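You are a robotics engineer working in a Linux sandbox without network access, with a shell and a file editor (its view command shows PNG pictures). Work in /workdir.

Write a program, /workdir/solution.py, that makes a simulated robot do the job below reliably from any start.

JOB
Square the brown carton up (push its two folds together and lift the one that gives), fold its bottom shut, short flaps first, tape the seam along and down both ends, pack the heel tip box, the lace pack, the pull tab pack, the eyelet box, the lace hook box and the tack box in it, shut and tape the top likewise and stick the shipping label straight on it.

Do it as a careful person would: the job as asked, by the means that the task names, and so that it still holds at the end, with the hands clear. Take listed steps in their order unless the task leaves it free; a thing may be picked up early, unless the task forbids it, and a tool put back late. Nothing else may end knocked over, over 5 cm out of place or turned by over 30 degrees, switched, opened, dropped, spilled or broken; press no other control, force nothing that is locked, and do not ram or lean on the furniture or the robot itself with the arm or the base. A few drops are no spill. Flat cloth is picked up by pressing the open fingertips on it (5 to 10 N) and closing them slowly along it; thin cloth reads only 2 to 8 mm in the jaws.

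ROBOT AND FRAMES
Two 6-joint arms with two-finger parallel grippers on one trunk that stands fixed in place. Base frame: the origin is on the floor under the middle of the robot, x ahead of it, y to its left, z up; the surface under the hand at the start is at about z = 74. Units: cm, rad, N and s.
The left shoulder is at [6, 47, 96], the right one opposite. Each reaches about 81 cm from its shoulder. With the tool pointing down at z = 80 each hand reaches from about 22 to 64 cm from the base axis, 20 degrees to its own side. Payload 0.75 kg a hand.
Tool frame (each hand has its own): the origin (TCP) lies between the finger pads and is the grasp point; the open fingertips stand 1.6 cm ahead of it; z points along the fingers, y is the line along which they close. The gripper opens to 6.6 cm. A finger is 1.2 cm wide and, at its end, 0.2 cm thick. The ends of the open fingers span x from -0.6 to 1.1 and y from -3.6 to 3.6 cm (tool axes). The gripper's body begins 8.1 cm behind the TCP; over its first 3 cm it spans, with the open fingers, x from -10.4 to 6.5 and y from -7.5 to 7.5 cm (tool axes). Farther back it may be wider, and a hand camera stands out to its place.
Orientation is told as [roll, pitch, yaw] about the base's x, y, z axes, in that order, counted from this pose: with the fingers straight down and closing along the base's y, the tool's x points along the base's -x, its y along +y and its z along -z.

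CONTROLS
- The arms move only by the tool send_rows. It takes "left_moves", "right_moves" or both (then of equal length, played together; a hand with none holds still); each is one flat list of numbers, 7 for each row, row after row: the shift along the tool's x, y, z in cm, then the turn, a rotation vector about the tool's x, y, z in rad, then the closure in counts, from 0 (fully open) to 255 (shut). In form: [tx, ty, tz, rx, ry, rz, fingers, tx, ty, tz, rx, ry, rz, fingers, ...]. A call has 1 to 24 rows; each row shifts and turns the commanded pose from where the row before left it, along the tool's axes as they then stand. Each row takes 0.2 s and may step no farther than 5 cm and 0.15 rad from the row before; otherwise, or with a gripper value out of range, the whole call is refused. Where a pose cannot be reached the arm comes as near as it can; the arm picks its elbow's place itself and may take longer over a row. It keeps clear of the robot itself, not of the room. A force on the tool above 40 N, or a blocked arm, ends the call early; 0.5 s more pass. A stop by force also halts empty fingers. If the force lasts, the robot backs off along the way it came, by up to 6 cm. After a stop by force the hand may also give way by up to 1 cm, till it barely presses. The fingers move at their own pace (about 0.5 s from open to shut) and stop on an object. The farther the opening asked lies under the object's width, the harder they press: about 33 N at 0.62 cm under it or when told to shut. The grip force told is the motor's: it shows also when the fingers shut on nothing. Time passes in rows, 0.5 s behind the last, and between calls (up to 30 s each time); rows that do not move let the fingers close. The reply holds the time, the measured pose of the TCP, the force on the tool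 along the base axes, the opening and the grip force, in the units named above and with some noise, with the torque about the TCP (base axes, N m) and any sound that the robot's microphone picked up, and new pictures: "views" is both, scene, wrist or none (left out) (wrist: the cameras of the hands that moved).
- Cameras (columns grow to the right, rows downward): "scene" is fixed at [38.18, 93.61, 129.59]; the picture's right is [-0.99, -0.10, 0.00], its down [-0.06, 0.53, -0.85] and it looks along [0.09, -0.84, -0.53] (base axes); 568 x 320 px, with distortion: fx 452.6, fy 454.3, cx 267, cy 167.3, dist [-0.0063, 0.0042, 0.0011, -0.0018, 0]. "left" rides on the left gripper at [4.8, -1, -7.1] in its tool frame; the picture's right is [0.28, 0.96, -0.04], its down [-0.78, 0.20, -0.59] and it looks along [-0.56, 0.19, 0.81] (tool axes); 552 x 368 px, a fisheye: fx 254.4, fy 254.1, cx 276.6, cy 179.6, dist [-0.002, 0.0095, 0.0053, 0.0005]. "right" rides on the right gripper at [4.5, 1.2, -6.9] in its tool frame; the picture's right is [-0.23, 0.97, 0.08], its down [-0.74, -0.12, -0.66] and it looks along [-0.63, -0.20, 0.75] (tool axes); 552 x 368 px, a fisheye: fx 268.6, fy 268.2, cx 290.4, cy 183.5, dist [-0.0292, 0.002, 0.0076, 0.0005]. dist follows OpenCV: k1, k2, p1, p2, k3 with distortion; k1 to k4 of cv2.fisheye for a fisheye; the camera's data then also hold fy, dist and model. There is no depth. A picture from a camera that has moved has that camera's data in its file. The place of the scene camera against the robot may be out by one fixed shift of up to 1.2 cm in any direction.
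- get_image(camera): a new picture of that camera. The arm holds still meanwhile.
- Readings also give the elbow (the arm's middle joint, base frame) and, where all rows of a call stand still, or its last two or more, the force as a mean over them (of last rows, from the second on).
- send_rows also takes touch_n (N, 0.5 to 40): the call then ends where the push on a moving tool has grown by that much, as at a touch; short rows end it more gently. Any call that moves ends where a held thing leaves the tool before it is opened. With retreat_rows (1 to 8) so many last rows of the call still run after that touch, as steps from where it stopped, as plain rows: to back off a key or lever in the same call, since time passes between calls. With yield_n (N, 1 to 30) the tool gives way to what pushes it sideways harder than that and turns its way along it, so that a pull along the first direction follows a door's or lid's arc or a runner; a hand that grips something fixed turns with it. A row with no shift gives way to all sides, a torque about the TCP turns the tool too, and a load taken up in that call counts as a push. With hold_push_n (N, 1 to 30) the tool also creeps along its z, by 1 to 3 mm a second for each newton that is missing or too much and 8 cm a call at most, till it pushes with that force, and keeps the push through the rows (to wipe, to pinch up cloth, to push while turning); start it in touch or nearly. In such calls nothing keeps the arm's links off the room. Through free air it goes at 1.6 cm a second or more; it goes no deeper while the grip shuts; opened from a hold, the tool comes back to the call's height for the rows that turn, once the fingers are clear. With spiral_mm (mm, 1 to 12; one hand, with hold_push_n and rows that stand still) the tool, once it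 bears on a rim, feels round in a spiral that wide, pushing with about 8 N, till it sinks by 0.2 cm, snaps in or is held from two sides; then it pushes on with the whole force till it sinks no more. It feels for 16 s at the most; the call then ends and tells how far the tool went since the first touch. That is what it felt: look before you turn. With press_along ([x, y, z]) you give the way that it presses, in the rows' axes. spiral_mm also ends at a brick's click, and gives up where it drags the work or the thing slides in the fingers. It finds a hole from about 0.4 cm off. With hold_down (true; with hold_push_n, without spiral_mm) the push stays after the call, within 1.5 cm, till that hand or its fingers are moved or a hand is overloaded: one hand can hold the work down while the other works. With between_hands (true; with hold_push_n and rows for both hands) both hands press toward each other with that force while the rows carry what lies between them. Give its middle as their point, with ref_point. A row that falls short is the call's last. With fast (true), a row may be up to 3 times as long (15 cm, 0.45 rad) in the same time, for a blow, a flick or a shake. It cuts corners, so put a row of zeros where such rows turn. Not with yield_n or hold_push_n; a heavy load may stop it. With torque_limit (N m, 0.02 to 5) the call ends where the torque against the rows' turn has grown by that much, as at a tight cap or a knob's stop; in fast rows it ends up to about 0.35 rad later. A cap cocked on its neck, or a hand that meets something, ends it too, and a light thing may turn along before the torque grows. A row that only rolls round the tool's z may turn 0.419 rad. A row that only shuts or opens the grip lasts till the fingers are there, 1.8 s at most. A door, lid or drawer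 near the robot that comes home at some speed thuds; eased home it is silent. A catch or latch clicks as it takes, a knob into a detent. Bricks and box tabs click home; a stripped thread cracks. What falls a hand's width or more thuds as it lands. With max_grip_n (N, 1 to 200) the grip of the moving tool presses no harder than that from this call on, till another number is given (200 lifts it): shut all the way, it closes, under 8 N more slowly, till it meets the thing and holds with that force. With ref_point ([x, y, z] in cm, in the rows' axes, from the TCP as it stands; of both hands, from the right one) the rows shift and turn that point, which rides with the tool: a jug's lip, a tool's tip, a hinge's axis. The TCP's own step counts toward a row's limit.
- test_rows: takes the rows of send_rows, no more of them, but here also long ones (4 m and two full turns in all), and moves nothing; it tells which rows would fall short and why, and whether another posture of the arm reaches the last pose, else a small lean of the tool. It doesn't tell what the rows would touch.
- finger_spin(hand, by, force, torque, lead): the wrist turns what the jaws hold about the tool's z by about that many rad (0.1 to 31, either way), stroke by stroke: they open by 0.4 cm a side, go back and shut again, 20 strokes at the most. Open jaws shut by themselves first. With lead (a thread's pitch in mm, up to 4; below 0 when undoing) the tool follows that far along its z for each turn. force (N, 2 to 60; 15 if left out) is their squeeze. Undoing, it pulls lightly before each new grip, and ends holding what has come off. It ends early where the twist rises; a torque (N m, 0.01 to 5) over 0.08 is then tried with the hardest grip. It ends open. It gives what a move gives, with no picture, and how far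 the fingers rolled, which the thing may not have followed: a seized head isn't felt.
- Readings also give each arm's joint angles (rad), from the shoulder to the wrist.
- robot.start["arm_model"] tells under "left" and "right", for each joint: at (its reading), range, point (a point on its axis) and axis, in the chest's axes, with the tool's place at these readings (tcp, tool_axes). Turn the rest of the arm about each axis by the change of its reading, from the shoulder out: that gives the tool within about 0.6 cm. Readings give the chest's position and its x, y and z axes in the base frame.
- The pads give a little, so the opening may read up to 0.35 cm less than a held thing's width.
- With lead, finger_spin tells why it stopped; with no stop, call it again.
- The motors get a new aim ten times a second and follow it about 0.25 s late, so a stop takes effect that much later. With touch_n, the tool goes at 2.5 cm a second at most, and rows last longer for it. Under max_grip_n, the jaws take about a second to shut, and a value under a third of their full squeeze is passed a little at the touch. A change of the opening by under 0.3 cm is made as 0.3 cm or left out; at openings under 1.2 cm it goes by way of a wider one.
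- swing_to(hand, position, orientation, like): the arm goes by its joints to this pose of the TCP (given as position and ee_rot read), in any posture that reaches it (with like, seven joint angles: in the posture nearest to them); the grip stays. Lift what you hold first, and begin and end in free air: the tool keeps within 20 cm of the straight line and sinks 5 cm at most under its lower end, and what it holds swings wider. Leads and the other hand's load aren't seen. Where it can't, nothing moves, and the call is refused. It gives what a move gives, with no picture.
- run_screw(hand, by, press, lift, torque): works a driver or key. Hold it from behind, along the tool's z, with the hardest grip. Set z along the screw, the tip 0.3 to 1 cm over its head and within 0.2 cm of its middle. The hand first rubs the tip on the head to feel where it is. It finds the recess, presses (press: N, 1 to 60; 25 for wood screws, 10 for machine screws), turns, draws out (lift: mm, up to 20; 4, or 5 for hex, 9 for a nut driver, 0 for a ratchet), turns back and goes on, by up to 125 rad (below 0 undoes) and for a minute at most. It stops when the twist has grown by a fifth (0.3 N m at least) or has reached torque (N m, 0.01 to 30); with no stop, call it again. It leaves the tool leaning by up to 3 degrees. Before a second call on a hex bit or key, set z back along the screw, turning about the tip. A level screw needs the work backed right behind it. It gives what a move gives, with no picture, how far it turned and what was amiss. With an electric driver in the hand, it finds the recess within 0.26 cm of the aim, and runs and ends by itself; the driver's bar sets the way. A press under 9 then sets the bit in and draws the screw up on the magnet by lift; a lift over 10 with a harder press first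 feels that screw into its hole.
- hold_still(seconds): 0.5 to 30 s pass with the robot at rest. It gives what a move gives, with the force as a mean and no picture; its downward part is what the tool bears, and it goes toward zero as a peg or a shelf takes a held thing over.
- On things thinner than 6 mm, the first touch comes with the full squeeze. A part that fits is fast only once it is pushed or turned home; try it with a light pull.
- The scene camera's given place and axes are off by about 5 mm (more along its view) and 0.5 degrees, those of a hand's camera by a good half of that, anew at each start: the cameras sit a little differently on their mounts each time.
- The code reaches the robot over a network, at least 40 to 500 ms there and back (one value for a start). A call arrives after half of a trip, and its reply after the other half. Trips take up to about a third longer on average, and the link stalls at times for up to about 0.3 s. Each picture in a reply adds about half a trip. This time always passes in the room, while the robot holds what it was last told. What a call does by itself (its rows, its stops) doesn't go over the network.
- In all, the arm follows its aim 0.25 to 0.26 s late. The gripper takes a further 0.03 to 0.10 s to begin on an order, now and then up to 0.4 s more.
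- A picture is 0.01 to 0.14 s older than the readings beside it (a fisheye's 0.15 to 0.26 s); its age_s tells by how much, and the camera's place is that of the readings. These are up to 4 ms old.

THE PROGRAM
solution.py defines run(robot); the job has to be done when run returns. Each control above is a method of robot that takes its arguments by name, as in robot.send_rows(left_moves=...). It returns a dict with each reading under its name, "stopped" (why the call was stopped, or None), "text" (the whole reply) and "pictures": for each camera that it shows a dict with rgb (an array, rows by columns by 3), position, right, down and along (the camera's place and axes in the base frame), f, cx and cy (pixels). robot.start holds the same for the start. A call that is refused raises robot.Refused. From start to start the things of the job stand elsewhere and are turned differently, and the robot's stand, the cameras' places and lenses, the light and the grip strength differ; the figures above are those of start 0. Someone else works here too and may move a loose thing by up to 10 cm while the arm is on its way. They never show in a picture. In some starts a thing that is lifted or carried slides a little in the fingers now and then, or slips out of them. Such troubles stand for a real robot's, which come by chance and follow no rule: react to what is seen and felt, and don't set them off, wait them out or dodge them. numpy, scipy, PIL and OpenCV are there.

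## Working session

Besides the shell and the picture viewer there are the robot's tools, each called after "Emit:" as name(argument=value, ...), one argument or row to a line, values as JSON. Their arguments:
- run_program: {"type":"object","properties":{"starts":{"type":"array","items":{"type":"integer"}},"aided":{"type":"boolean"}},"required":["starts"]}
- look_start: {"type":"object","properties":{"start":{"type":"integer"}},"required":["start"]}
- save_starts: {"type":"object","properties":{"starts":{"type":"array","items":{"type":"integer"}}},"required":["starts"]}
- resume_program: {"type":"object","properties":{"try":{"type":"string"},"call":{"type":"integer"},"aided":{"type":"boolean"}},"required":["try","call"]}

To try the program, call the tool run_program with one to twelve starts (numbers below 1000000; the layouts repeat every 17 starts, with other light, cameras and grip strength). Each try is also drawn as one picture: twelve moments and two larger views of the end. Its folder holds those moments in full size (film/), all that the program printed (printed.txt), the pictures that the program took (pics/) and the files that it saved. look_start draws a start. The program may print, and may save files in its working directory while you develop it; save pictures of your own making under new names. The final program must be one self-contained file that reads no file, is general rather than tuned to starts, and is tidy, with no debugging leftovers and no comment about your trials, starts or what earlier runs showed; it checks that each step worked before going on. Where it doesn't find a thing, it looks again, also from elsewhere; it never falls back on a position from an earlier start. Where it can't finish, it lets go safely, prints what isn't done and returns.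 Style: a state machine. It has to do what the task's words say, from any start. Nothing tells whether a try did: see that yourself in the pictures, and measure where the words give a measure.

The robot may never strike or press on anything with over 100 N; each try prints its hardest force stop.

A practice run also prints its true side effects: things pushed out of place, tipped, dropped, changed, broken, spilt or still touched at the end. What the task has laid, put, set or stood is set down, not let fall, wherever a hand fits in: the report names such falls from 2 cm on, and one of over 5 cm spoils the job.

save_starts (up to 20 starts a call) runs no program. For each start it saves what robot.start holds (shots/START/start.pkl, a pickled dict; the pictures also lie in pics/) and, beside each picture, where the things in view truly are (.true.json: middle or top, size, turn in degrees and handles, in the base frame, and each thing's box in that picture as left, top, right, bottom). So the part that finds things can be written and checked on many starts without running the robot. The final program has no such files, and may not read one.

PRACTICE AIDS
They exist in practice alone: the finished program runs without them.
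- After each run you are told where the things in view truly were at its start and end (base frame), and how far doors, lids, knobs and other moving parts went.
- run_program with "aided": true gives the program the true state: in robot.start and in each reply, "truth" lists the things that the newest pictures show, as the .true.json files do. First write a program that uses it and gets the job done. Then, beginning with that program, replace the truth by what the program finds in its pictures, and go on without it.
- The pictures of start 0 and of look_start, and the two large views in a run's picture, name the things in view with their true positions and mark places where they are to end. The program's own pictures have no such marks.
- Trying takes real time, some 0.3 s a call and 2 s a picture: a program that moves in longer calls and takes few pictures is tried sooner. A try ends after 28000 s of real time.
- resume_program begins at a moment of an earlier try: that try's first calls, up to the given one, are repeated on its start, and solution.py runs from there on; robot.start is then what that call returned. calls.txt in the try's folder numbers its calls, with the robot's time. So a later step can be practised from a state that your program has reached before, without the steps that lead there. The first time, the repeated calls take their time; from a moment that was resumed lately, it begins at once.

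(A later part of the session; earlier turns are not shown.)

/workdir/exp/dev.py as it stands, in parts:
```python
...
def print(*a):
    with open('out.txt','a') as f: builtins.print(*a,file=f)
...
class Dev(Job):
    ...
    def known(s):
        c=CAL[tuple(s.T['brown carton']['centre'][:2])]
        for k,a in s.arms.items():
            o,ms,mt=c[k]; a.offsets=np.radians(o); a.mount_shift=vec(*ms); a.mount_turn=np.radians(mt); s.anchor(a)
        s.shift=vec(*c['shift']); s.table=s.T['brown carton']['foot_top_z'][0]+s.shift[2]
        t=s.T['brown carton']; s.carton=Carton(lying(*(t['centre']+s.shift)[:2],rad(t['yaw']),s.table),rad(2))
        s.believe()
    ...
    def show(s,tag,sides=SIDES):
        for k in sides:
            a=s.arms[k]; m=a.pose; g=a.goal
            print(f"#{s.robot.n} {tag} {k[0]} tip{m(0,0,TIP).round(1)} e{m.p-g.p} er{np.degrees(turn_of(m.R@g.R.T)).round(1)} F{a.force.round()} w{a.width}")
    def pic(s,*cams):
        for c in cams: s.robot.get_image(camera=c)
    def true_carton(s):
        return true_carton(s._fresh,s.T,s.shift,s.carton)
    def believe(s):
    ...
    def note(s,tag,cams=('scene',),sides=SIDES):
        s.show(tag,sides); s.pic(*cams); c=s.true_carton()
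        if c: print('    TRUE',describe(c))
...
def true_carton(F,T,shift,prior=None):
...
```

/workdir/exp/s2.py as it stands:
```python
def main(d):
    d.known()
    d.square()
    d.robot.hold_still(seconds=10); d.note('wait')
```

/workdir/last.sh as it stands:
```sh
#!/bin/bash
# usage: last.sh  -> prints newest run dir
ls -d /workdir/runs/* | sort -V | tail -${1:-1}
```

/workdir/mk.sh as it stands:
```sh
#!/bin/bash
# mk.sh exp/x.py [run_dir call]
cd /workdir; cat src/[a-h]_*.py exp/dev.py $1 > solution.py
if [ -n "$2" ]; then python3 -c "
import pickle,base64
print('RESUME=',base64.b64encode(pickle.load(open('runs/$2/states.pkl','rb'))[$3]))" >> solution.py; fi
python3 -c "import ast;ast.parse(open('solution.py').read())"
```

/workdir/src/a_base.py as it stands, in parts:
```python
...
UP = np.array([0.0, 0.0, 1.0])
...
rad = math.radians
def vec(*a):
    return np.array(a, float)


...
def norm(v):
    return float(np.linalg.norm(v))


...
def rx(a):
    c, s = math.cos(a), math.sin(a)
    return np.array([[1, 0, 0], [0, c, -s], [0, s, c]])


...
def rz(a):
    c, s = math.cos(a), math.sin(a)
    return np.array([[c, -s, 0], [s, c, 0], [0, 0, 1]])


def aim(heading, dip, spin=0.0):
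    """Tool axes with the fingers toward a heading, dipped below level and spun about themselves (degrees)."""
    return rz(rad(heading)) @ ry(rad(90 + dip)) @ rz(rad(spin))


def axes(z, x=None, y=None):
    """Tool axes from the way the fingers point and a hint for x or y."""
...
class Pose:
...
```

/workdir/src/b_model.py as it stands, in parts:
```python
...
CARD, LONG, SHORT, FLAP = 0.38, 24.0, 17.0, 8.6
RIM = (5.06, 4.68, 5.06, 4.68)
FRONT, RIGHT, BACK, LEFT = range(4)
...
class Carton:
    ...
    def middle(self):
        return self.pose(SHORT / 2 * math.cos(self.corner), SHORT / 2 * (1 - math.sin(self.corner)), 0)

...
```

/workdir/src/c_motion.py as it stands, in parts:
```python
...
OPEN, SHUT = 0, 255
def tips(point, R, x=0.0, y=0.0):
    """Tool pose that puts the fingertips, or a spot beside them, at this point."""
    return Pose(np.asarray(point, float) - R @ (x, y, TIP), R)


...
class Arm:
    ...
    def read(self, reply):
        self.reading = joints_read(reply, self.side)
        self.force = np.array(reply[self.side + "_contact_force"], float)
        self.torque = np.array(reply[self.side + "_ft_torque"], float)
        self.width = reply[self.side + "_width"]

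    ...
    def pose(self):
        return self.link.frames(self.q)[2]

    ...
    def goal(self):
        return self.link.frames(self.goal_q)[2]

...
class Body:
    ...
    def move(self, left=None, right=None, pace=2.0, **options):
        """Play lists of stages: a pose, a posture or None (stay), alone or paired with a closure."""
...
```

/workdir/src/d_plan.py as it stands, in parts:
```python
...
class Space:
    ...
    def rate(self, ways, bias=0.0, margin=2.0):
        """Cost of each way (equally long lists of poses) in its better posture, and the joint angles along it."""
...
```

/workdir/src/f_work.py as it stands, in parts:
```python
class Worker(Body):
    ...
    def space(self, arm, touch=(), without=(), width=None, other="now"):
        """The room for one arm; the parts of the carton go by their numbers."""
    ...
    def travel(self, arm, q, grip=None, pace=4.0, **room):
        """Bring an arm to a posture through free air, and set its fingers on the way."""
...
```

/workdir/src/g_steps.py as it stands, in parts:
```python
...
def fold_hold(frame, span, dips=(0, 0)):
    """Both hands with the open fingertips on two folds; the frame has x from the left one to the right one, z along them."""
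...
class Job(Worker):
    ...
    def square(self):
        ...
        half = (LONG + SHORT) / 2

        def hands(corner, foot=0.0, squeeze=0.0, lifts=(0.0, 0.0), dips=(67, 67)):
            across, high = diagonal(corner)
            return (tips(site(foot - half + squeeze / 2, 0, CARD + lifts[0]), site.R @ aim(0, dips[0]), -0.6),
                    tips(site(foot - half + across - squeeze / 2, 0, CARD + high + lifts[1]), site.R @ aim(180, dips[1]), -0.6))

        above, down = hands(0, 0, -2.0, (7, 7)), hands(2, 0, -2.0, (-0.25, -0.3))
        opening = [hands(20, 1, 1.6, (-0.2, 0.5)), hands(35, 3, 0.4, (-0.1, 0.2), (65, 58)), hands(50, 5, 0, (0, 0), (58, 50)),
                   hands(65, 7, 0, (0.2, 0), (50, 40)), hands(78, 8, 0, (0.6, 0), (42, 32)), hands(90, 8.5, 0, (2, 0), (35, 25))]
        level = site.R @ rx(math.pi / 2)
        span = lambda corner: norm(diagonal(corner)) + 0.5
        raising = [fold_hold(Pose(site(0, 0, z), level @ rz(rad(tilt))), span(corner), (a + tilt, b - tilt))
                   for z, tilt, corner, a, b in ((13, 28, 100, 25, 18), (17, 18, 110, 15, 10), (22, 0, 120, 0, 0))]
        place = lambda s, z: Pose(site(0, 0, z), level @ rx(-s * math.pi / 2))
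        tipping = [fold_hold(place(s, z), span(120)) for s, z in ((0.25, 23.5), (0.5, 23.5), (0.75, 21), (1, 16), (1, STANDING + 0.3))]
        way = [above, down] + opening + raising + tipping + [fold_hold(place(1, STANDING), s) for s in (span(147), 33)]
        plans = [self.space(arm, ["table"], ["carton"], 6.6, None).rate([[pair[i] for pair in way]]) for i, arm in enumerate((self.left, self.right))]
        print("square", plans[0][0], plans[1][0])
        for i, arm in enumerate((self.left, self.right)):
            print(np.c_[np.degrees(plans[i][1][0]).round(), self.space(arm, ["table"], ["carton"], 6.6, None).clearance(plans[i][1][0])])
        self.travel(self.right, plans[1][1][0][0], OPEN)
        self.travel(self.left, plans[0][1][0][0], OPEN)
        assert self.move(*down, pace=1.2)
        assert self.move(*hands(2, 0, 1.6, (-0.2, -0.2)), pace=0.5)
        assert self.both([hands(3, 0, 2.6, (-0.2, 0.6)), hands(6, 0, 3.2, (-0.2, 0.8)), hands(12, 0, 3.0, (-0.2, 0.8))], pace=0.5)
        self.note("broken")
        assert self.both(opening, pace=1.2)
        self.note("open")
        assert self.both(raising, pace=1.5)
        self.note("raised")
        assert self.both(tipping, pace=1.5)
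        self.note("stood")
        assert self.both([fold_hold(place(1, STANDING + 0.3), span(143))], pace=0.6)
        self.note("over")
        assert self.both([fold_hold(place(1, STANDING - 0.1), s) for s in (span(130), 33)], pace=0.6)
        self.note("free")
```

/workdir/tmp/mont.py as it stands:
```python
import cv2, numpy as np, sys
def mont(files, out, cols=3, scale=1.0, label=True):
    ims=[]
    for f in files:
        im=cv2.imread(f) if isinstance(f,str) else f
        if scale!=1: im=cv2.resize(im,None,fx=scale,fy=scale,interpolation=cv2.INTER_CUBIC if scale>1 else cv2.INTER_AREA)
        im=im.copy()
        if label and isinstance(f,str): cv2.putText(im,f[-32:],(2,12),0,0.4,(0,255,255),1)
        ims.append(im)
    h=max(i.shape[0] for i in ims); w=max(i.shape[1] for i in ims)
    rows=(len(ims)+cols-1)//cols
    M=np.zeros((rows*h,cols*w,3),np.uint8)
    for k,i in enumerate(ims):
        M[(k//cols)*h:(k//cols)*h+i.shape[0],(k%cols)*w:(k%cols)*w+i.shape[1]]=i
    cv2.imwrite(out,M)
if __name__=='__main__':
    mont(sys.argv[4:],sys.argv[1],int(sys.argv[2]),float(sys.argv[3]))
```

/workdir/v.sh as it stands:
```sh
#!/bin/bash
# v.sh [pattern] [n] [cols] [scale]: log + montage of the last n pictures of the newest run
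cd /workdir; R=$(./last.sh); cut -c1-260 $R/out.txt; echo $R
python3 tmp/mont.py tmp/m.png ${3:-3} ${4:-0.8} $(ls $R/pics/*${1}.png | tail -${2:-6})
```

Emit:
resume_program(
  try="022_start0",
  call=9,
  aided=true,
)

```text
start 0: the program ran to its end; ended at 24 s after 15 calls; force stops 0; side effects: none; picture: runs/023_start0/film.png
truly, at the start (base frame, cm): brown carton middle [41.6, 9.6, 74.2], turned -88.0 degrees; heel tip box middle [66.9, 41.7, 76.5], turned 143.0 degrees; brown carton inside top [37.1, 9.5, 82.9], turned -88.0 degrees; lace pack middle [59.4, 33.4, 75.9], turned 64.0 degrees; pull tab pack middle [72.6, 34.2, 75.8], turned 44.0 degrees; eyelet box middle [52.0, 36.4, 76.2], turned 74.0 degrees; lace hook box middle [63.9, 26.4, 76.2], turned 145.0 degrees; tack box middle [59.4, 44.3, 76.1], turned 78.0 degrees; shipping label middle [62.0, -42.8, 81.6], turned -89.0 degrees; brown carton back bottom flap middle [32.7, -7.7, 75.2], turned to 0.0 degrees (shut 90.0, open 0.0); brown carton front bottom flap middle [32.2, 9.3, 74.2], turned to 0.0 degrees (shut 90.0, open 0.0); brown carton left bottom flap middle [32.5, 12.8, 74.9], turned to 0.0 degrees (shut 90.0, open 0.0); brown carton back wall middle [42.1, -7.4, 75.2], turned to 178.0 degrees (shut 90.0, open 0.0); brown carton left wall middle [41.5, 13.1, 74.9], turned to 2.0 degrees (shut 90.0, open 0.0); brown carton back top flap middle [51.5, -7.1, 75.2], turned to 0.0 degrees (shut 90.0, open 0.0); brown carton front top flap middle [51.0, 9.9, 74.2], turned to 0.0 degrees (shut 90.0, open 0.0)
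truly, at the end (base frame, cm): brown carton middle [41.3, 2.0, 74.2], turned -88.0 degrees; heel tip box middle [66.9, 41.7, 76.5], turned 143.0 degrees; brown carton inside top [36.8, 1.8, 82.9], turned -88.0 degrees; lace pack middle [59.4, 33.4, 75.9], turned 64.0 degrees; pull tab pack middle [72.6, 34.2, 75.8], turned 44.0 degrees; eyelet box middle [52.0, 36.4, 76.2], turned 74.0 degrees; lace hook box middle [63.9, 26.4, 76.2], turned 145.0 degrees; tack box middle [59.4, 44.3, 76.1], turned 78.0 degrees; shipping label middle [62.0, -42.8, 81.6], turned -89.0 degrees; brown carton left wall middle [41.1, 6.5, 78.5], turned to 27.3 degrees (shut 90.0, open 0.0); brown carton back wall middle [41.9, -13.1, 82.4], turned to 152.7 degrees (shut 90.0, open 0.0); brown carton left top flap middle [50.1, 6.8, 78.5], turned to 0.1 degrees (shut 90.0, open 0.0); brown carton left bottom flap middle [32.1, 6.1, 78.5], turned to 0.1 degrees (shut 90.0, open 0.0); brown carton back top flap middle [51.2, -12.8, 82.4], turned to 0.0 degrees (shut 90.0, open 0.0); brown carton back bottom flap middle [32.5, -13.5, 82.4], turned to 0.0 degrees (shut 90.0, open 0.0); brown carton front top flap middle [50.6, 2.3, 74.2], turned to -0.0 degrees (shut 90.0, open 0.0)
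truly, parts that move: brown carton back bottom flap turns from 90 (shut) to 0 (open) degrees: 0 at the start, 0 to 0 on the way, 0 at the end; brown carton front bottom flap turns from 90 (shut) to 0 (open) degrees: 0 at the start, 0 to 0 on the way, 0 at the end; brown carton left bottom flap turns from 90 (shut) to 0 (open) degrees: 0 at the start, 0 to 0.1 on the way, 0.1 at the end; brown carton back wall turns from 90 (shut) to 0 (open) degrees: 178 at the start, 85.4 to 178 on the way, 152.7 at the end; brown carton left wall turns from 90 (shut) to 0 (open) degrees: 2 at the start, 2 to 94.6 on the way, 27.3 at the end; brown carton back top flap turns from 90 (shut) to 0 (open) degrees: 0 at the start, 0 to 0 on the way, 0 at the end; brown carton front top flap turns from 90 (shut) to 0 (open) degrees: 0 at the start, 0 to 0 on the way, -0 at the end; brown carton left top flap turns from 90 (shut) to 0 (open) degrees: 0 at the start, 0 to 0.1 on the way, 0.1 at the end
```

```bash
cd /workdir; ./v.sh "" 15 3 0.7
```

```text
#9 0 l tip[42.4 13.7 75.9] e[ 0.14  0.21 -0.05] er[ 0.3 -0.3  0.3] F[ 2. -0.  3.] w6.6
#9 0 r tip[ 43.3 -11.2  91.3] e[ 0.27 -0.09  0.37] er[ 0.1 -0.2 -0.2] F[-12.  -6.   4.] w6.6
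    TRUE mid[42.4  1.3 84. ] x[ 0.04 -1.   -0.08] z[ 1.    0.04 -0.  ] corner 94.3 flaps[0 0 0 0 0 0 0 0]
#13 10.6 l tip[42.2 13.8 76.5] e[ 0.02 -0.12 -0.11] er[ 0.1 -0.2 -0.1] F[ 8. -4. -8.] w6.6
#13 10.6 r tip[ 43.2 -11.7  91.7] e[ 0.08 -0.18 -0.05] er[-0.  -0.2  0.1] F[12.  6. -6.] w6.6
    TRUE mid[42.3  1.  84.2] x[ 0.04 -0.99 -0.1 ] z[ 1.    0.04 -0.  ] corner 91.9 flaps[0 0 0 0 0 0 0 0]
#17 11.8 l tip[42.  13.7 78. ] e[-0.19  0.07 -0.3 ] er[0.3 0.2 0. ] F[  9.  -3. -12.] w6.6
#17 11.8 r tip[ 43.2 -11.5  92.3] e[ 0.14 -0.25 -0.03] er[-0.1  0.1 -0.2] F[10.  2. -2.] w6.6
    TRUE mid[42.2  0.9 85. ] x[ 0.04 -0.98 -0.17] z[ 1.    0.04 -0.01] corner 94.6 flaps[0 0 0 0 0 0 0 0]
#21 13 l tip[42.1 13.5 80. ] e[-0.15  0.04 -0.15] er[0.  0.  0.1] F[  8.  -4. -12.] w6.6
#21 13 r tip[ 43.1 -11.3  93. ] e[ 0.04 -0.19  0.04] er[ 0.1  0.1 -0.1] F[2. 1. 5.] w6.6
    TRUE mid[42.3 -5.6 78.4] x[ 0.04 -1.   -0.  ] z[ 1.    0.04 -0.  ] corner 27.3 flaps[0 0 0 0 0 0 0 0]
/workdir/runs/023_start0
```

View /workdir/tmp/m.png

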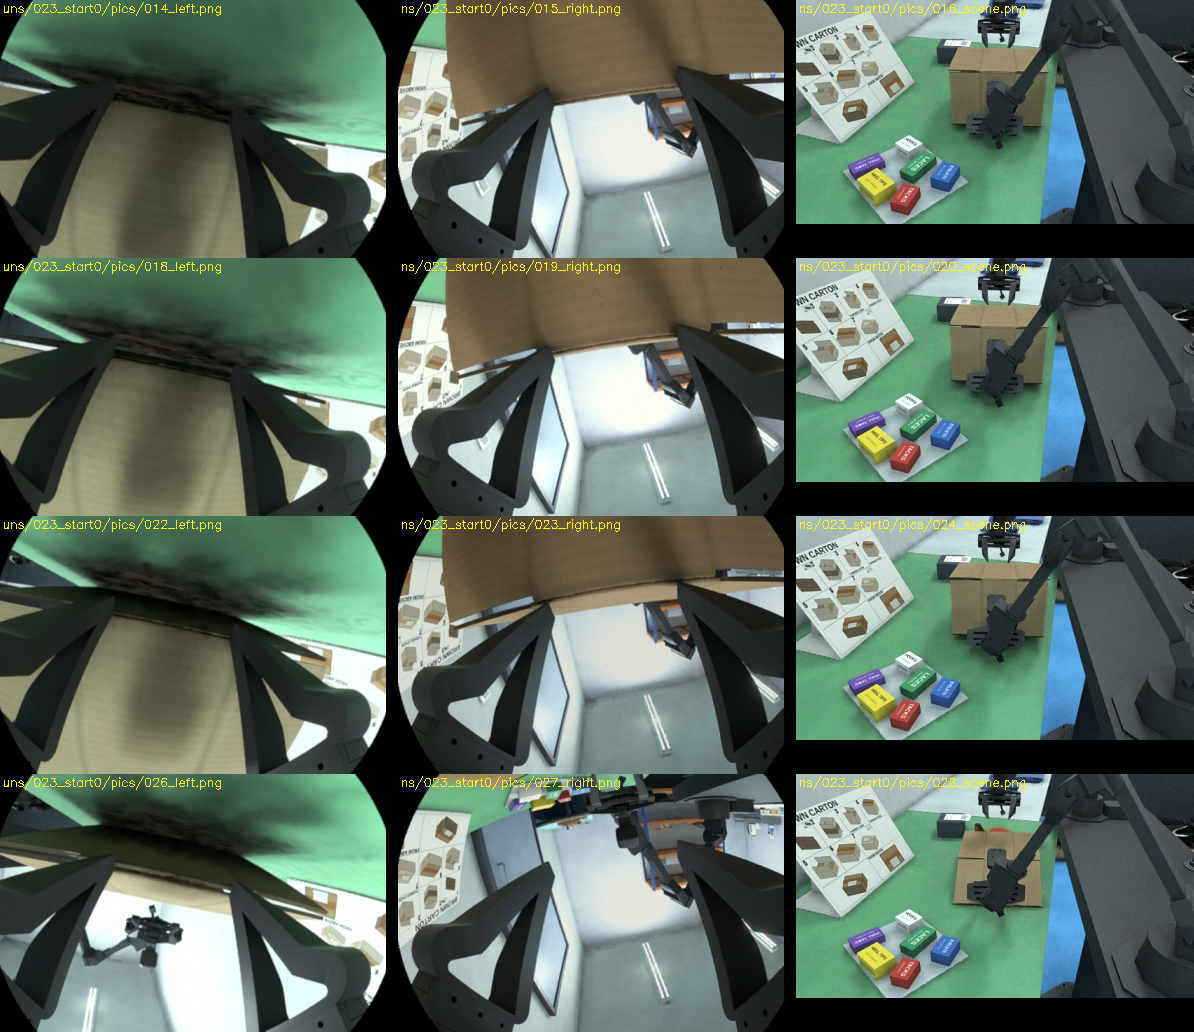

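```bash
cd /workdir; python3 - <<'EOF'
s=open('src/g_steps.py').read()
a=s.index('        opening = [');b=s.index('        place = lambda')
s=s[:a]+'''        opening = [hands(20, 1, 1.6, (-0.2, 0.5)), hands(35, 3, 0.4, (-0.1, 0.2), (65, 67)), hands(50, 5, 0, (0, -0.2), (58, 67)),
                   hands(65, 7, 0, (0.3, -1.2), (50, 67)), hands(78, 8, -0.3, (0.7, -2.5), (42, 62)), hands(90, 8.5, -0.7, (1.3, -3), (35, 35))]
        level = site.R @ rx(math.pi / 2)
        span = lambda corner: norm(vec(LONG, 0) + rz(rad(corner))[:2, :2] @ (13, -2 * CARD))
        raising = [fold_hold(Pose(site(0, 0, z), level @ rz(rad(tilt))), span(corner), (a + tilt, b - tilt))
                   for z, tilt, corner, a, b in ((10, 21, 100, 25, 25), (14, 10, 110, 15, 15), (22, 0, 120, 0, 0))]
'''+s[b:]
a=s.index('        for i, arm in enumerate((self.left, self.right)):\n            print');b=s.index('        self.travel(self.right')
s=s[:a]+s[b:]
s=s.replace('self.note("open")','self.note("open",("right","scene"))').replace('        self.note("broken")\n','').replace('(span(130), 33)','(span(130), 31)')
open('src/g_steps.py','w').write(s)
EOF
./mk.sh exp/s2.py
```

```text
(no output)
```

Emit:
run_program(
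  starts=[0],
  aided=true,
)

```text
start 0: the program ran to its end; ended at 31 s after 17 calls; force stops 1, the hardest at 40 N; side effects: order carton back is still touched; picture: runs/024_start0/film.png
truly, at the start (base frame, cm): brown carton middle [41.6, 9.6, 74.2], turned -88.0 degrees; heel tip box middle [66.9, 41.7, 76.5], turned 143.0 degrees; brown carton inside top [37.1, 9.5, 82.9], turned -88.0 degrees; lace pack middle [59.4, 33.4, 75.9], turned 64.0 degrees; pull tab pack middle [72.6, 34.2, 75.8], turned 44.0 degrees; eyelet box middle [52.0, 36.4, 76.2], turned 74.0 degrees; lace hook box middle [63.9, 26.4, 76.2], turned 145.0 degrees; tack box middle [59.4, 44.3, 76.1], turned 78.0 degrees; shipping label middle [62.0, -42.8, 81.6], turned -89.0 degrees; brown carton back bottom flap middle [32.7, -7.7, 75.2], turned to 0.0 degrees (shut 90.0, open 0.0); brown carton front bottom flap middle [32.2, 9.3, 74.2], turned to 0.0 degrees (shut 90.0, open 0.0); brown carton left bottom flap middle [32.5, 12.8, 74.9], turned to 0.0 degrees (shut 90.0, open 0.0); brown carton back wall middle [42.1, -7.4, 75.2], turned to 178.0 degrees (shut 90.0, open 0.0); brown carton left wall middle [41.5, 13.1, 74.9], turned to 2.0 degrees (shut 90.0, open 0.0); brown carton back top flap middle [51.5, -7.1, 75.2], turned to 0.0 degrees (shut 90.0, open 0.0); brown carton front top flap middle [51.0, 9.9, 74.2], turned to 0.0 degrees (shut 90.0, open 0.0)
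truly, at the end (base frame, cm): brown carton middle [43.6, 1.4, 87.7], turned -84.0 degrees; heel tip box middle [66.9, 41.7, 76.5], turned 143.0 degrees; brown carton inside top [52.3, 2.2, 92.1], turned -84.0 degrees; lace pack middle [59.4, 33.4, 75.9], turned 64.0 degrees; pull tab pack middle [72.6, 34.2, 75.8], turned 44.0 degrees; eyelet box middle [52.0, 36.4, 76.2], turned 74.0 degrees; lace hook box middle [63.9, 26.4, 76.2], turned 145.0 degrees; tack box middle [59.4, 44.3, 76.1], turned 78.0 degrees; shipping label middle [62.0, -42.8, 81.6], turned -89.0 degrees; brown carton right wall middle [49.1, -18.0, 87.7], turned to 24.4 degrees (shut 90.0, open 0.0); brown carton back wall middle [52.5, -13.3, 87.7], turned to 155.6 degrees (shut 90.0, open 0.0); brown carton right bottom flap middle [49.0, -18.0, 96.7], turned to -0.0 degrees (shut 90.0, open 0.0); brown carton left wall middle [47.1, 6.1, 87.7], turned to 24.4 degrees (shut 90.0, open 0.0); brown carton right top flap middle [49.0, -18.0, 78.7], turned to -0.0 degrees (shut 90.0, open 0.0); brown carton back bottom flap middle [52.5, -13.3, 97.1], turned to 0.0 degrees (shut 90.0, open 0.0); brown carton back top flap middle [52.5, -13.3, 78.3], turned to 0.1 degrees (shut 90.0, open 0.0)
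truly, parts that move: brown carton back bottom flap turns from 90 (shut) to 0 (open) degrees: 0 at the start, 0 to 0 on the way, 0 at the end; brown carton front bottom flap turns from 90 (shut) to 0 (open) degrees: 0 at the start, 0 to 0.1 on the way, 0.1 at the end; brown carton left bottom flap turns from 90 (shut) to 0 (open) degrees: 0 at the start, 0 to 0 on the way, 0 at the end; brown carton back wall turns from 90 (shut) to 0 (open) degrees: 178 at the start, 100.6 to 178 on the way, 155.6 at the end; brown carton left wall turns from 90 (shut) to 0 (open) degrees: 2 at the start, 2 to 79.4 on the way, 24.4 at the end; brown carton back top flap turns from 90 (shut) to 0 (open) degrees: 0 at the start, 0 to 0.1 on the way, 0.1 at the end; brown carton front top flap turns from 90 (shut) to 0 (open) degrees: 0 at the start, 0 to 0 on the way, 0 at the end; brown carton left top flap turns from 90 (shut) to 0 (open) degrees: 0 at the start, 0 to 0 on the way, 0 at the end
```

```bash
cd /workdir; ./v.sh "" 7 4 0.7
```

```text
square [0.73] [0.24]
#8 open l tip[42.5 14.2 75.2] e[ 0.24  0.34 -0.07] er[ 0.2 -0.2  0.5] F[3. 1. 3.] w6.6
#8 open r tip[ 43.2 -11.8  88. ] e[ 0.09 -0.19 -0.02] er[-0.2 -0.3 -0. ] F[1. 0. 4.] w6.6
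    TRUE mid[42.6  0.6 86.2] x[ 0.04 -0.98  0.18] z[ 1.    0.03 -0.01] corner 70.3 flaps[0 0 0 0 0 0 0 0]
#11 raised l tip[43.8 14.2 95. ] e[ 1.46  2.26 -0.45] er[0.5 0.2 2.8] F[ 5. 29. -9.] w6.6
#11 raised r tip[ 45.8 -13.   95.4] e[ 2.7  -3.33 -0.09] er[-0.3 -0.1 -4.6] F[  2. -34.  -8.] w6.6
    TRUE mid[44.3 -5.4 99.5] x[ 0.04 -1.   -0.03] z[ 1.    0.04 -0.04] corner 33.5 flaps[0 0 0 0 0 0 0 0]
#13 stood l tip[42.9 13.7 87.7] e[ 1.19  1.85 -0.34] er[ 0.6 -0.8  2.5] F[-14.  28.   6.] w6.6
#13 stood r tip[ 45.9 -13.1  88.1] e[ 3.32 -3.41  0.05] er[ 0.1  1.6 -5.7] F[ -6. -36.   7.] w6.6
    TRUE mid[48.1 -5.9 88.2] x[ 0.09 -1.   -0.  ] z[-0.03  0.   -1.  ] corner 22.2 flaps[0 0 0 0 0 0 0 0]
   TXT 15 stopped in row 3 (right hand): the force on the tool passed its limit at 40 N (the readings are from after the stop); the commanded pose is now the measured one
Traceback (most recent call last):
  File "solution.py", line 885, in run
    try: main(d)
         ~~~~^^^
  File "solution.py", line 891, in main
    d.square()
    ~~~~~~~~^^
  File "solution.py", line 773, in square
    assert self.both([fold_hold(place(1, STANDING + 0.3), span(143))], pace=0.6)
           ~~~~~~~~~^^^^^^^^^^^^^^^^^^^^^^^^^^^^^^^^^^^^^^^^^^^^^^^^^^^^^^^^^^^^
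AssertionError

/workdir/runs/024_start0
```

View /workdir/tmp/m.png

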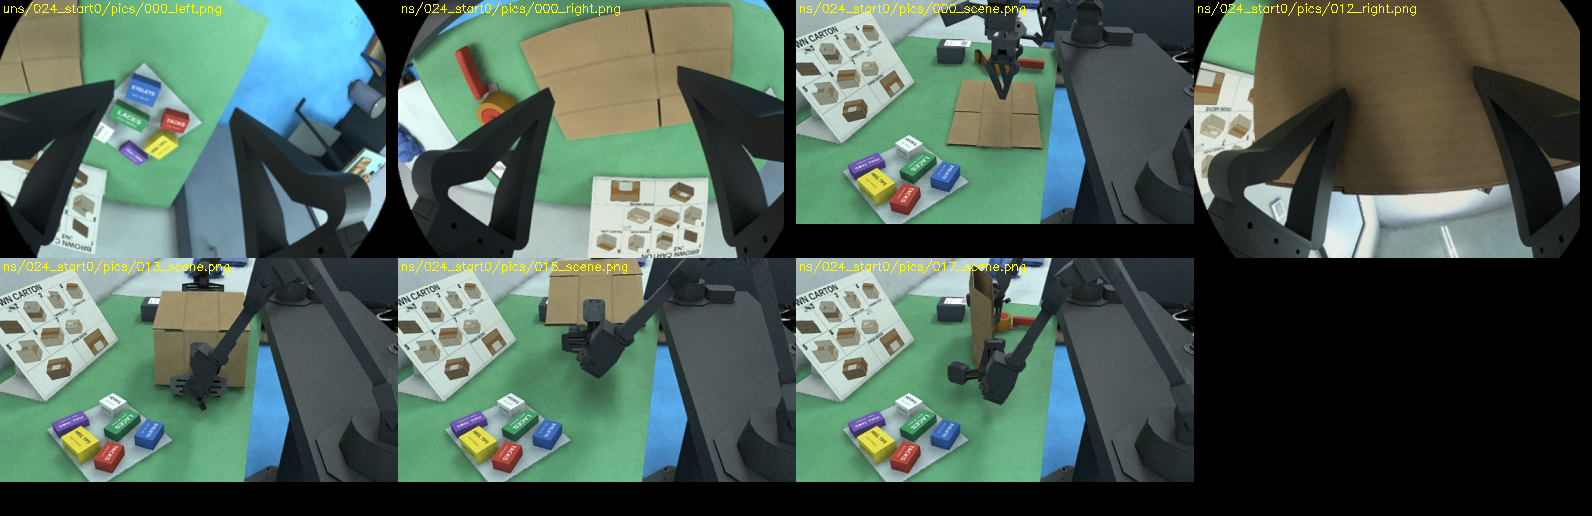

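```bash
cd /workdir; cat > src/g_steps.py <<'EOF'


STANDING = RIM[FRONT] + FLAP


def wall_hold(frame, span, dips=(0, 0)):
    """Both hands with the open fingertips on two walls; the frame has x from the left one to the right one, z along the tips."""
    hands = []
    for side, dip in zip((-1, 1), dips):
        R = axes(vec(-side * math.cos(rad(dip)), -math.sin(rad(dip)), 0), y=vec(0, 0, side))
        hands.append(frame * tips((side * span / 2, 0, 0), R, np.interp(dip, (-5, 5), (1.1, -0.6))))
    return tuple(hands)


class Job(Worker):
    def both(self, pairs, **options):
        return self.move(*map(list, zip(*pairs)), **options)

    def square(self, over=145):
        flat = self.carton.pose
        site = Pose((*flat(-LONG / 2, SHORT / 2, 0)[:2], self.table), axes(UP, x=flat.R[:, 0]))

        def stop(foot, lift=0.0, dip=67):
            return tips(site(foot, 0, CARD + lift), site.R @ aim(0, dip), -0.6)

        def fork(corner, foot, spin, deep=0.0, push=0.0, lift=0.0):
            """The right hand astride the right fold, its lower finger so deep under it."""
            c, s = math.cos(rad(corner)), math.sin(rad(corner))
            dip = 70 if corner < 90 else 90 - 20 * s
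            point = vec(foot + LONG + (SHORT - deep) * c + CARD * s - push, 0, CARD + (SHORT - deep) * s - CARD * c + lift)
            return tips(site(point), site.R @ aim(180, dip, 90 * spin), 0.25, -3.3 * spin)

        spin = 1
        above, down = (stop(-1, 7), fork(2, 0, spin, 0, -1, 7)), (stop(-1, -0.25), fork(2, 0, spin, 0, -1, -0.4))
        opening = [(stop(foot, -0.2, dip), fork(corner, foot, spin, deep, push)) for corner, foot, dip, deep, push in (
            (20, 1.5, 67, 0, 1.5), (35, 3, 65, 0, 0.5), (50, 5, 58, 0.5, 0), (65, 7, 50, 1.6, 0), (80, 8, 44, 2.4, 0))]
        folding = [fork(corner, 8, spin, deep) for corner, deep in ((92, 2.4), (104, 2.4), (116, 2.2), (130, 2), (over, 1.9))]
        ways = [[pair[0] for pair in [above, down] + opening], [pair[1] for pair in [above, down] + opening] + folding]
        plans = [self.space(arm, ["table"], ["carton"], 6.6, None).rate([ways[i]]) for i, arm in enumerate((self.left, self.right))]
        print("square", plans[0][0], plans[1][0])
        self.travel(self.right, plans[1][1][0][0], OPEN)
        self.travel(self.left, plans[0][1][0][0], OPEN)
        assert self.move(*down, pace=1.2)
        assert self.move(stop(0.8, -0.2), fork(2, 0, spin, 0, 0.8, -0.3), pace=0.5)
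        self.note("pinched", ("right", "scene"))
        assert self.both([(stop(1.3, -0.2), fork(4, 0, spin, 0, 1.3)), (stop(1.5, -0.2), fork(12, 0, spin, 0, 1.3))], pace=0.5)
        self.note("broken", ("right", "scene"))
        assert self.both(opening, pace=1.2)
        self.note("open", ("right", "scene"))
        assert self.move(left=[stop(2, 4, 44), stop(-14, 20, 44)])
        assert self.move(right=folding, pace=1.2)
        self.note("over", ("right", "scene"))
        assert self.move(right=[fork(corner, 8, spin, deep, push) for corner, deep, push in ((130, 1.6, 0), (110, 1.3, 0), (90, 1, -1), (70, -4, -3))], pace=1.2)
        self.note("free")

    def stand(self):
        lie = self.carton
        site = Pose((*lie.middle()[:2], self.table), axes(UP, x=lie.pose.R[:, 0]))
        place = lambda s, z, x=0.0: Pose(site(x, 0, z), site.R @ rx((1 - s) * math.pi / 2))
        high = lie.middle()[2] - self.table
        span = LONG + 2 * CARD / math.sin(lie.corner)
        reach = [wall_hold(place(0, high + 8), span + 9, (25, 25)), wall_hold(place(0, high), span + 3, (25, 25))]
        held = span - 1.5
        tipping = [wall_hold(place(s, z), held, (dip, dip)) for s, z, dip in (
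            (0, high, 25), (0, 16, 18), (0.25, 21, 12), (0.5, 21, 8), (0.75, 19.5, 8), (1, 16, 8), (1, STANDING - 0.1, 8))]
        leave = [wall_hold(place(1, STANDING), span + 2, (8, 8)), wall_hold(place(1, STANDING + 5), span + 8, (8, 8))]
        plans = [self.space(arm, ["table"], ["carton"], 6.6, None).rate([[pair[i] for pair in reach + tipping + leave]])
                 for i, arm in enumerate((self.left, self.right))]
        print("stand", plans[0][0], plans[1][0])
        self.travel(self.right, plans[1][1][0][0], OPEN)
        self.travel(self.left, plans[0][1][0][0], OPEN)
        assert self.both([reach[1], tipping[0]], pace=1.0)
        self.note("held")
        assert self.both(tipping[1:-1], pace=1.5)
        self.note("tipped")
        assert self.both(tipping[-1:] + leave, pace=0.8)
        self.note("stood")
EOF
cat > exp/s2.py <<'EOF'
def main(d):
    d.known()
    d.square()
    d.robot.hold_still(seconds=5); d.note('wait'); d.believe()
    assert 1.2<d.carton.corner<1.9
    d.stand()
EOF
./mk.sh exp/s2.py; python3 - <<'EOF'
exec(open('/workdir/src/a_base.py').read())
print(aim(0,70,90).round(2))
EOF
```

```text
[[-0.    0.94  0.34]
 [ 1.    0.    0.  ]
 [-0.    0.34 -0.94]]
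```

Emit:
run_program(
  starts=[0],
  aided=true,
)

```text
start 0: the program ran to its end; ended at 18 s after 14 calls; force stops 1, the hardest at 43 N; side effects: the hand isn't clear of order carton; picture: runs/025_start0/film.png
truly, at the start (base frame, cm): brown carton middle [41.6, 9.6, 74.2], turned -88.0 degrees; heel tip box middle [66.9, 41.7, 76.5], turned 143.0 degrees; brown carton inside top [37.1, 9.5, 82.9], turned -88.0 degrees; lace pack middle [59.4, 33.4, 75.9], turned 64.0 degrees; pull tab pack middle [72.6, 34.2, 75.8], turned 44.0 degrees; eyelet box middle [52.0, 36.4, 76.2], turned 74.0 degrees; lace hook box middle [63.9, 26.4, 76.2], turned 145.0 degrees; tack box middle [59.4, 44.3, 76.1], turned 78.0 degrees; shipping label middle [62.0, -42.8, 81.6], turned -89.0 degrees; brown carton back bottom flap middle [32.7, -7.7, 75.2], turned to 0.0 degrees (shut 90.0, open 0.0); brown carton front bottom flap middle [32.2, 9.3, 74.2], turned to 0.0 degrees (shut 90.0, open 0.0); brown carton left bottom flap middle [32.5, 12.8, 74.9], turned to 0.0 degrees (shut 90.0, open 0.0); brown carton back wall middle [42.1, -7.4, 75.2], turned to 178.0 degrees (shut 90.0, open 0.0); brown carton left wall middle [41.5, 13.1, 74.9], turned to 2.0 degrees (shut 90.0, open 0.0); brown carton back top flap middle [51.5, -7.1, 75.2], turned to 0.0 degrees (shut 90.0, open 0.0); brown carton front top flap middle [51.0, 9.9, 74.2], turned to 0.0 degrees (shut 90.0, open 0.0)
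truly, at the end (base frame, cm): brown carton middle [42.4, 6.5, 74.2], turned -88.0 degrees; heel tip box middle [66.9, 41.7, 76.5], turned 143.0 degrees; brown carton inside top [38.0, 6.3, 82.9], turned -88.0 degrees; lace pack middle [59.4, 33.4, 75.9], turned 64.0 degrees; pull tab pack middle [72.6, 34.2, 75.8], turned 44.0 degrees; eyelet box middle [52.0, 36.4, 76.2], turned 74.0 degrees; lace hook box middle [63.9, 26.4, 76.2], turned 145.0 degrees; tack box middle [59.4, 44.3, 76.1], turned 78.0 degrees; shipping label middle [62.0, -42.8, 81.6], turned -89.0 degrees; brown carton left wall middle [42.3, 10.0, 74.9], turned to 2.0 degrees (shut 90.0, open 0.0); brown carton left top flap middle [51.3, 10.4, 74.9], turned to 0.3 degrees (shut 90.0, open 0.0); brown carton left bottom flap middle [33.3, 9.7, 74.9], turned to -0.2 degrees (shut 90.0, open 0.0); brown carton front top flap middle [51.8, 6.9, 74.2], turned to 0.0 degrees (shut 90.0, open 0.0); brown carton back wall middle [43.1, -10.5, 75.2], turned to 178.0 degrees (shut 90.0, open 0.0); brown carton front bottom flap middle [33.1, 6.1, 74.2], turned to 0.2 degrees (shut 90.0, open 0.0); brown carton back top flap middle [52.5, -10.1, 75.2], turned to 0.2 degrees (shut 90.0, open 0.0)
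truly, parts that move: brown carton back bottom flap turns from 90 (shut) to 0 (open) degrees: 0 at the start, 0 to 0.2 on the way, 0.2 at the end; brown carton front bottom flap turns from 90 (shut) to 0 (open) degrees: 0 at the start, 0 to 0.2 on the way, 0.2 at the end; brown carton left bottom flap turns from 90 (shut) to 0 (open) degrees: 0 at the start, -0.2 to 0 on the way, -0.2 at the end; brown carton back wall turns from 90 (shut) to 0 (open) degrees: 178 at the start, 178 to 178 on the way, 178 at the end; brown carton left wall turns from 90 (shut) to 0 (open) degrees: 2 at the start, 2 to 2 on the way, 2 at the end; brown carton back top flap turns from 90 (shut) to 0 (open) degrees: 0 at the start, 0 to 0.2 on the way, 0.2 at the end; brown carton front top flap turns from 90 (shut) to 0 (open) degrees: 0 at the start, 0 to 0.1 on the way, 0 at the end; brown carton left top flap turns from 90 (shut) to 0 (open) degrees: 0 at the start, 0 to 0.3 on the way, 0.3 at the end
```

```bash
cd /workdir; ./v.sh "" 12 4 0.65
```

```text
square [0.36] [inf]
#6 pinched l tip[42.4 22.2 74.3] e[0.43 0.78 0.26] er[ 0.2 -0.4  0. ] F[-16.  18.  15.] w6.6
#6 pinched r tip[ 43.7 -16.   75.6] e[ 0.21 -0.56  0.07] er[-0.4 -0.1  0.2] F[-13. -13.   5.] w6.6
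    TRUE mid[42.5  1.4 74.9] x[ 0.04 -1.   -0.  ] z[ 1.    0.04 -0.  ] corner 2.0 flaps[0 0 0 0 0 0 0 0]
#9 broken l tip[42.6 21.9 74.3] e[0.62 1.23 0.29] er[ 0.4 -0.5  0.3] F[-16.  24.  19.] w6.6
#9 broken r tip[ 44.  -16.2  78.1] e[ 0.56 -1.46 -0.65] er[-1.4  0.2 -0.5] F[ -1. -13.  -8.] w6.6
    TRUE mid[42.7  1.2 76.1] x[ 0.04 -1.    0.06] z[ 1.    0.04 -0.  ] corner 2.0 flaps[0 0 0 0 0 0 0 0]
   TXT 12 stopped in row 11 (left hand): the force on the tool passed its limit at 43 N (the readings are from after the stop); the commanded pose is now the measured one
Traceback (most recent call last):
  File "solution.py", line 902, in run
    try: main(d)
         ~~~~^^^
  File "solution.py", line 908, in main
    d.square()
    ~~~~~~~~^^
  File "solution.py", line 764, in square
    assert self.both(opening, pace=1.2)
           ~~~~~~~~~^^^^^^^^^^^^^^^^^^^
AssertionError

/workdir/runs/025_start0
```

View /workdir/tmp/m.png

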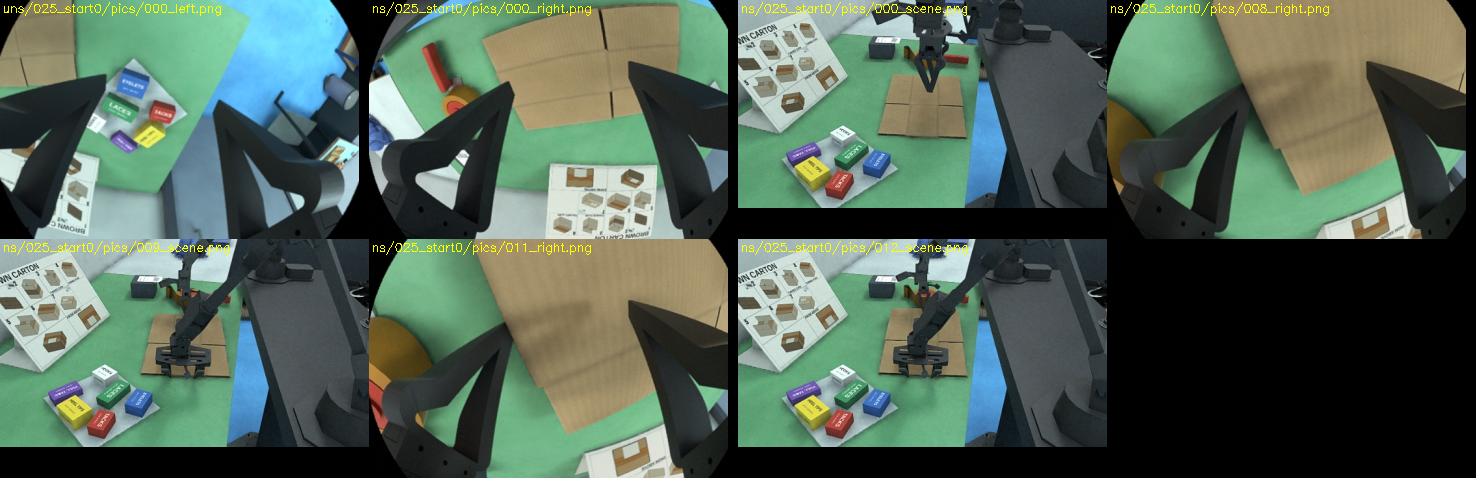

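```bash
cd /workdir; cat > exp/s4.py <<'EOF'
def main(d):
    d.known()
    L={'a':(77,180,1.1),'b':(67,0,-0.6),'c':(70,180,1.1),'d':(83,180,1.1)}
    R={'1':(55,0,-0.6,0,0.97-0.25),'2':(70,90,0.25,-3.3,-0.1),'3':(70,90,0.25,-3.3,0.97),'4':(96,90,0.25,-3.3,0.2),'5':(45,0,-0.6,0,1.2-0.25),'6':(63,0,-0.6,0,0.77-0.25)}
    for l,r in ('a1','a5','a6','c1','d1','a2','a3','a4','b1'):
        d.pic('scene'); d.believe(); flat=d.carton.pose
        site = Pose((*flat(-LONG / 2, SHORT / 2, 0)[:2], d.table), axes(UP, x=flat.R[:, 0]))
        dl,sl,xl=L[l]; dr,sr,xr,yr,zr=R[r]
        H=lambda sq,a=0,b=0:(tips(site(sq/2,0,1.7*math.cos(rad(dl))-0.3+a),site.R@aim(0,dl,sl),xl),tips(site(41-sq/2,0,zr+b),site.R@aim(180,dr,sr),xr,yr))
        for i,arm in enumerate((d.left,d.right)):
            c,q=d.space(arm,["table"],["carton"],6.6,None).rate([[H(-2,4,4)[i],H(0)[i]]]); print(c)
            d.travel(arm,q[0][0],OPEN)
        d.move(*H(-2),pace=1.2); d.show(l+r+' down')
        d.move(*H(1.2),pace=0.5)
        for sq in (1.5,2.3,3.1,3.9):
            ok=d.both([H(sq,0,1.5),H(sq,0,1.5)],pace=0.5); d.pic('scene'); c=d.true_carton()
            print(l+r,sq,ok,'corner',round(math.degrees(c.corner),1),'tilt',c.pose.R[2,0].round(3),'F',d.left.force.round(),d.right.force.round(),'lag',((d.left.pose.p-d.left.goal.p-d.right.pose.p+d.right.goal.p)@-site.R[:,0]).round(2))
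            if c.corner>rad(4) or not ok: break
        d.both([H(0.5,0,0.3),H(-2),H(-2,4,4)],pace=1)
EOF
./mk.sh exp/s4.py
```

```text
(no output)
```

Emit:
run_program(
  starts=[0],
  aided=true,
)

```text
start 0: the program ran to its end; ended at 138 s after 133 calls; force stops 3, the hardest at 40 N; side effects: none; picture: runs/026_start0/film.png
truly, at the start (base frame, cm): brown carton middle [41.6, 9.6, 74.2], turned -88.0 degrees; heel tip box middle [66.9, 41.7, 76.5], turned 143.0 degrees; brown carton inside top [37.1, 9.5, 82.9], turned -88.0 degrees; lace pack middle [59.4, 33.4, 75.9], turned 64.0 degrees; pull tab pack middle [72.6, 34.2, 75.8], turned 44.0 degrees; eyelet box middle [52.0, 36.4, 76.2], turned 74.0 degrees; lace hook box middle [63.9, 26.4, 76.2], turned 145.0 degrees; tack box middle [59.4, 44.3, 76.1], turned 78.0 degrees; shipping label middle [62.0, -42.8, 81.6], turned -89.0 degrees; brown carton back bottom flap middle [32.7, -7.7, 75.2], turned to 0.0 degrees (shut 90.0, open 0.0); brown carton front bottom flap middle [32.2, 9.3, 74.2], turned to 0.0 degrees (shut 90.0, open 0.0); brown carton left bottom flap middle [32.5, 12.8, 74.9], turned to 0.0 degrees (shut 90.0, open 0.0); brown carton back wall middle [42.1, -7.4, 75.2], turned to 178.0 degrees (shut 90.0, open 0.0); brown carton left wall middle [41.5, 13.1, 74.9], turned to 2.0 degrees (shut 90.0, open 0.0); brown carton back top flap middle [51.5, -7.1, 75.2], turned to 0.0 degrees (shut 90.0, open 0.0); brown carton front top flap middle [51.0, 9.9, 74.2], turned to 0.0 degrees (shut 90.0, open 0.0)
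truly, at the end (base frame, cm): brown carton middle [43.1, -5.6, 74.2], turned -88.0 degrees; heel tip box middle [66.9, 41.7, 76.5], turned 143.0 degrees; brown carton inside top [38.6, -5.7, 82.9], turned -88.0 degrees; lace pack middle [59.4, 33.4, 75.9], turned 64.0 degrees; pull tab pack middle [72.6, 34.2, 75.8], turned 44.0 degrees; eyelet box middle [52.0, 36.4, 76.2], turned 74.0 degrees; lace hook box middle [63.9, 26.4, 76.2], turned 145.0 degrees; tack box middle [59.4, 44.3, 76.1], turned 78.0 degrees; shipping label middle [62.0, -42.8, 81.6], turned -89.0 degrees; red tape gun middle [41.3, -44.1, 76.9], turned -22.0 degrees; brown carton right wall middle [44.0, -26.1, 74.5], turned to 2.0 degrees (shut 90.0, open 0.0); brown carton left wall middle [43.0, -2.0, 74.9], turned to 2.0 degrees (shut 90.0, open 0.0); brown carton right bottom flap middle [35.0, -26.4, 74.5], turned to 0.0 degrees (shut 90.0, open 0.0); brown carton back wall middle [43.8, -22.5, 75.2], turned to 178.0 degrees (shut 90.0, open 0.0); brown carton right top flap middle [52.9, -25.7, 74.5], turned to 0.0 degrees (shut 90.0, open 0.0); brown carton left top flap middle [51.9, -1.7, 74.9], turned to 0.0 degrees (shut 90.0, open 0.0)
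truly, parts that move: brown carton back bottom flap turns from 90 (shut) to 0 (open) degrees: 0 at the start, 0 to 0 on the way, 0 at the end; brown carton front bottom flap turns from 90 (shut) to 0 (open) degrees: 0 at the start, 0 to 0 on the way, 0 at the end; brown carton left bottom flap turns from 90 (shut) to 0 (open) degrees: 0 at the start, 0 to 0 on the way, 0 at the end; brown carton back wall turns from 90 (shut) to 0 (open) degrees: 178 at the start, 173.6 to 178 on the way, 178 at the end; brown carton left wall turns from 90 (shut) to 0 (open) degrees: 2 at the start, 2 to 6.4 on the way, 2 at the end; brown carton back top flap turns from 90 (shut) to 0 (open) degrees: 0 at the start, 0 to 0 on the way, 0 at the end; brown carton front top flap turns from 90 (shut) to 0 (open) degrees: 0 at the start, 0 to 0 on the way, 0 at the end; brown carton left top flap turns from 90 (shut) to 0 (open) degrees: 0 at the start, 0 to 0 on the way, 0 at the end
```

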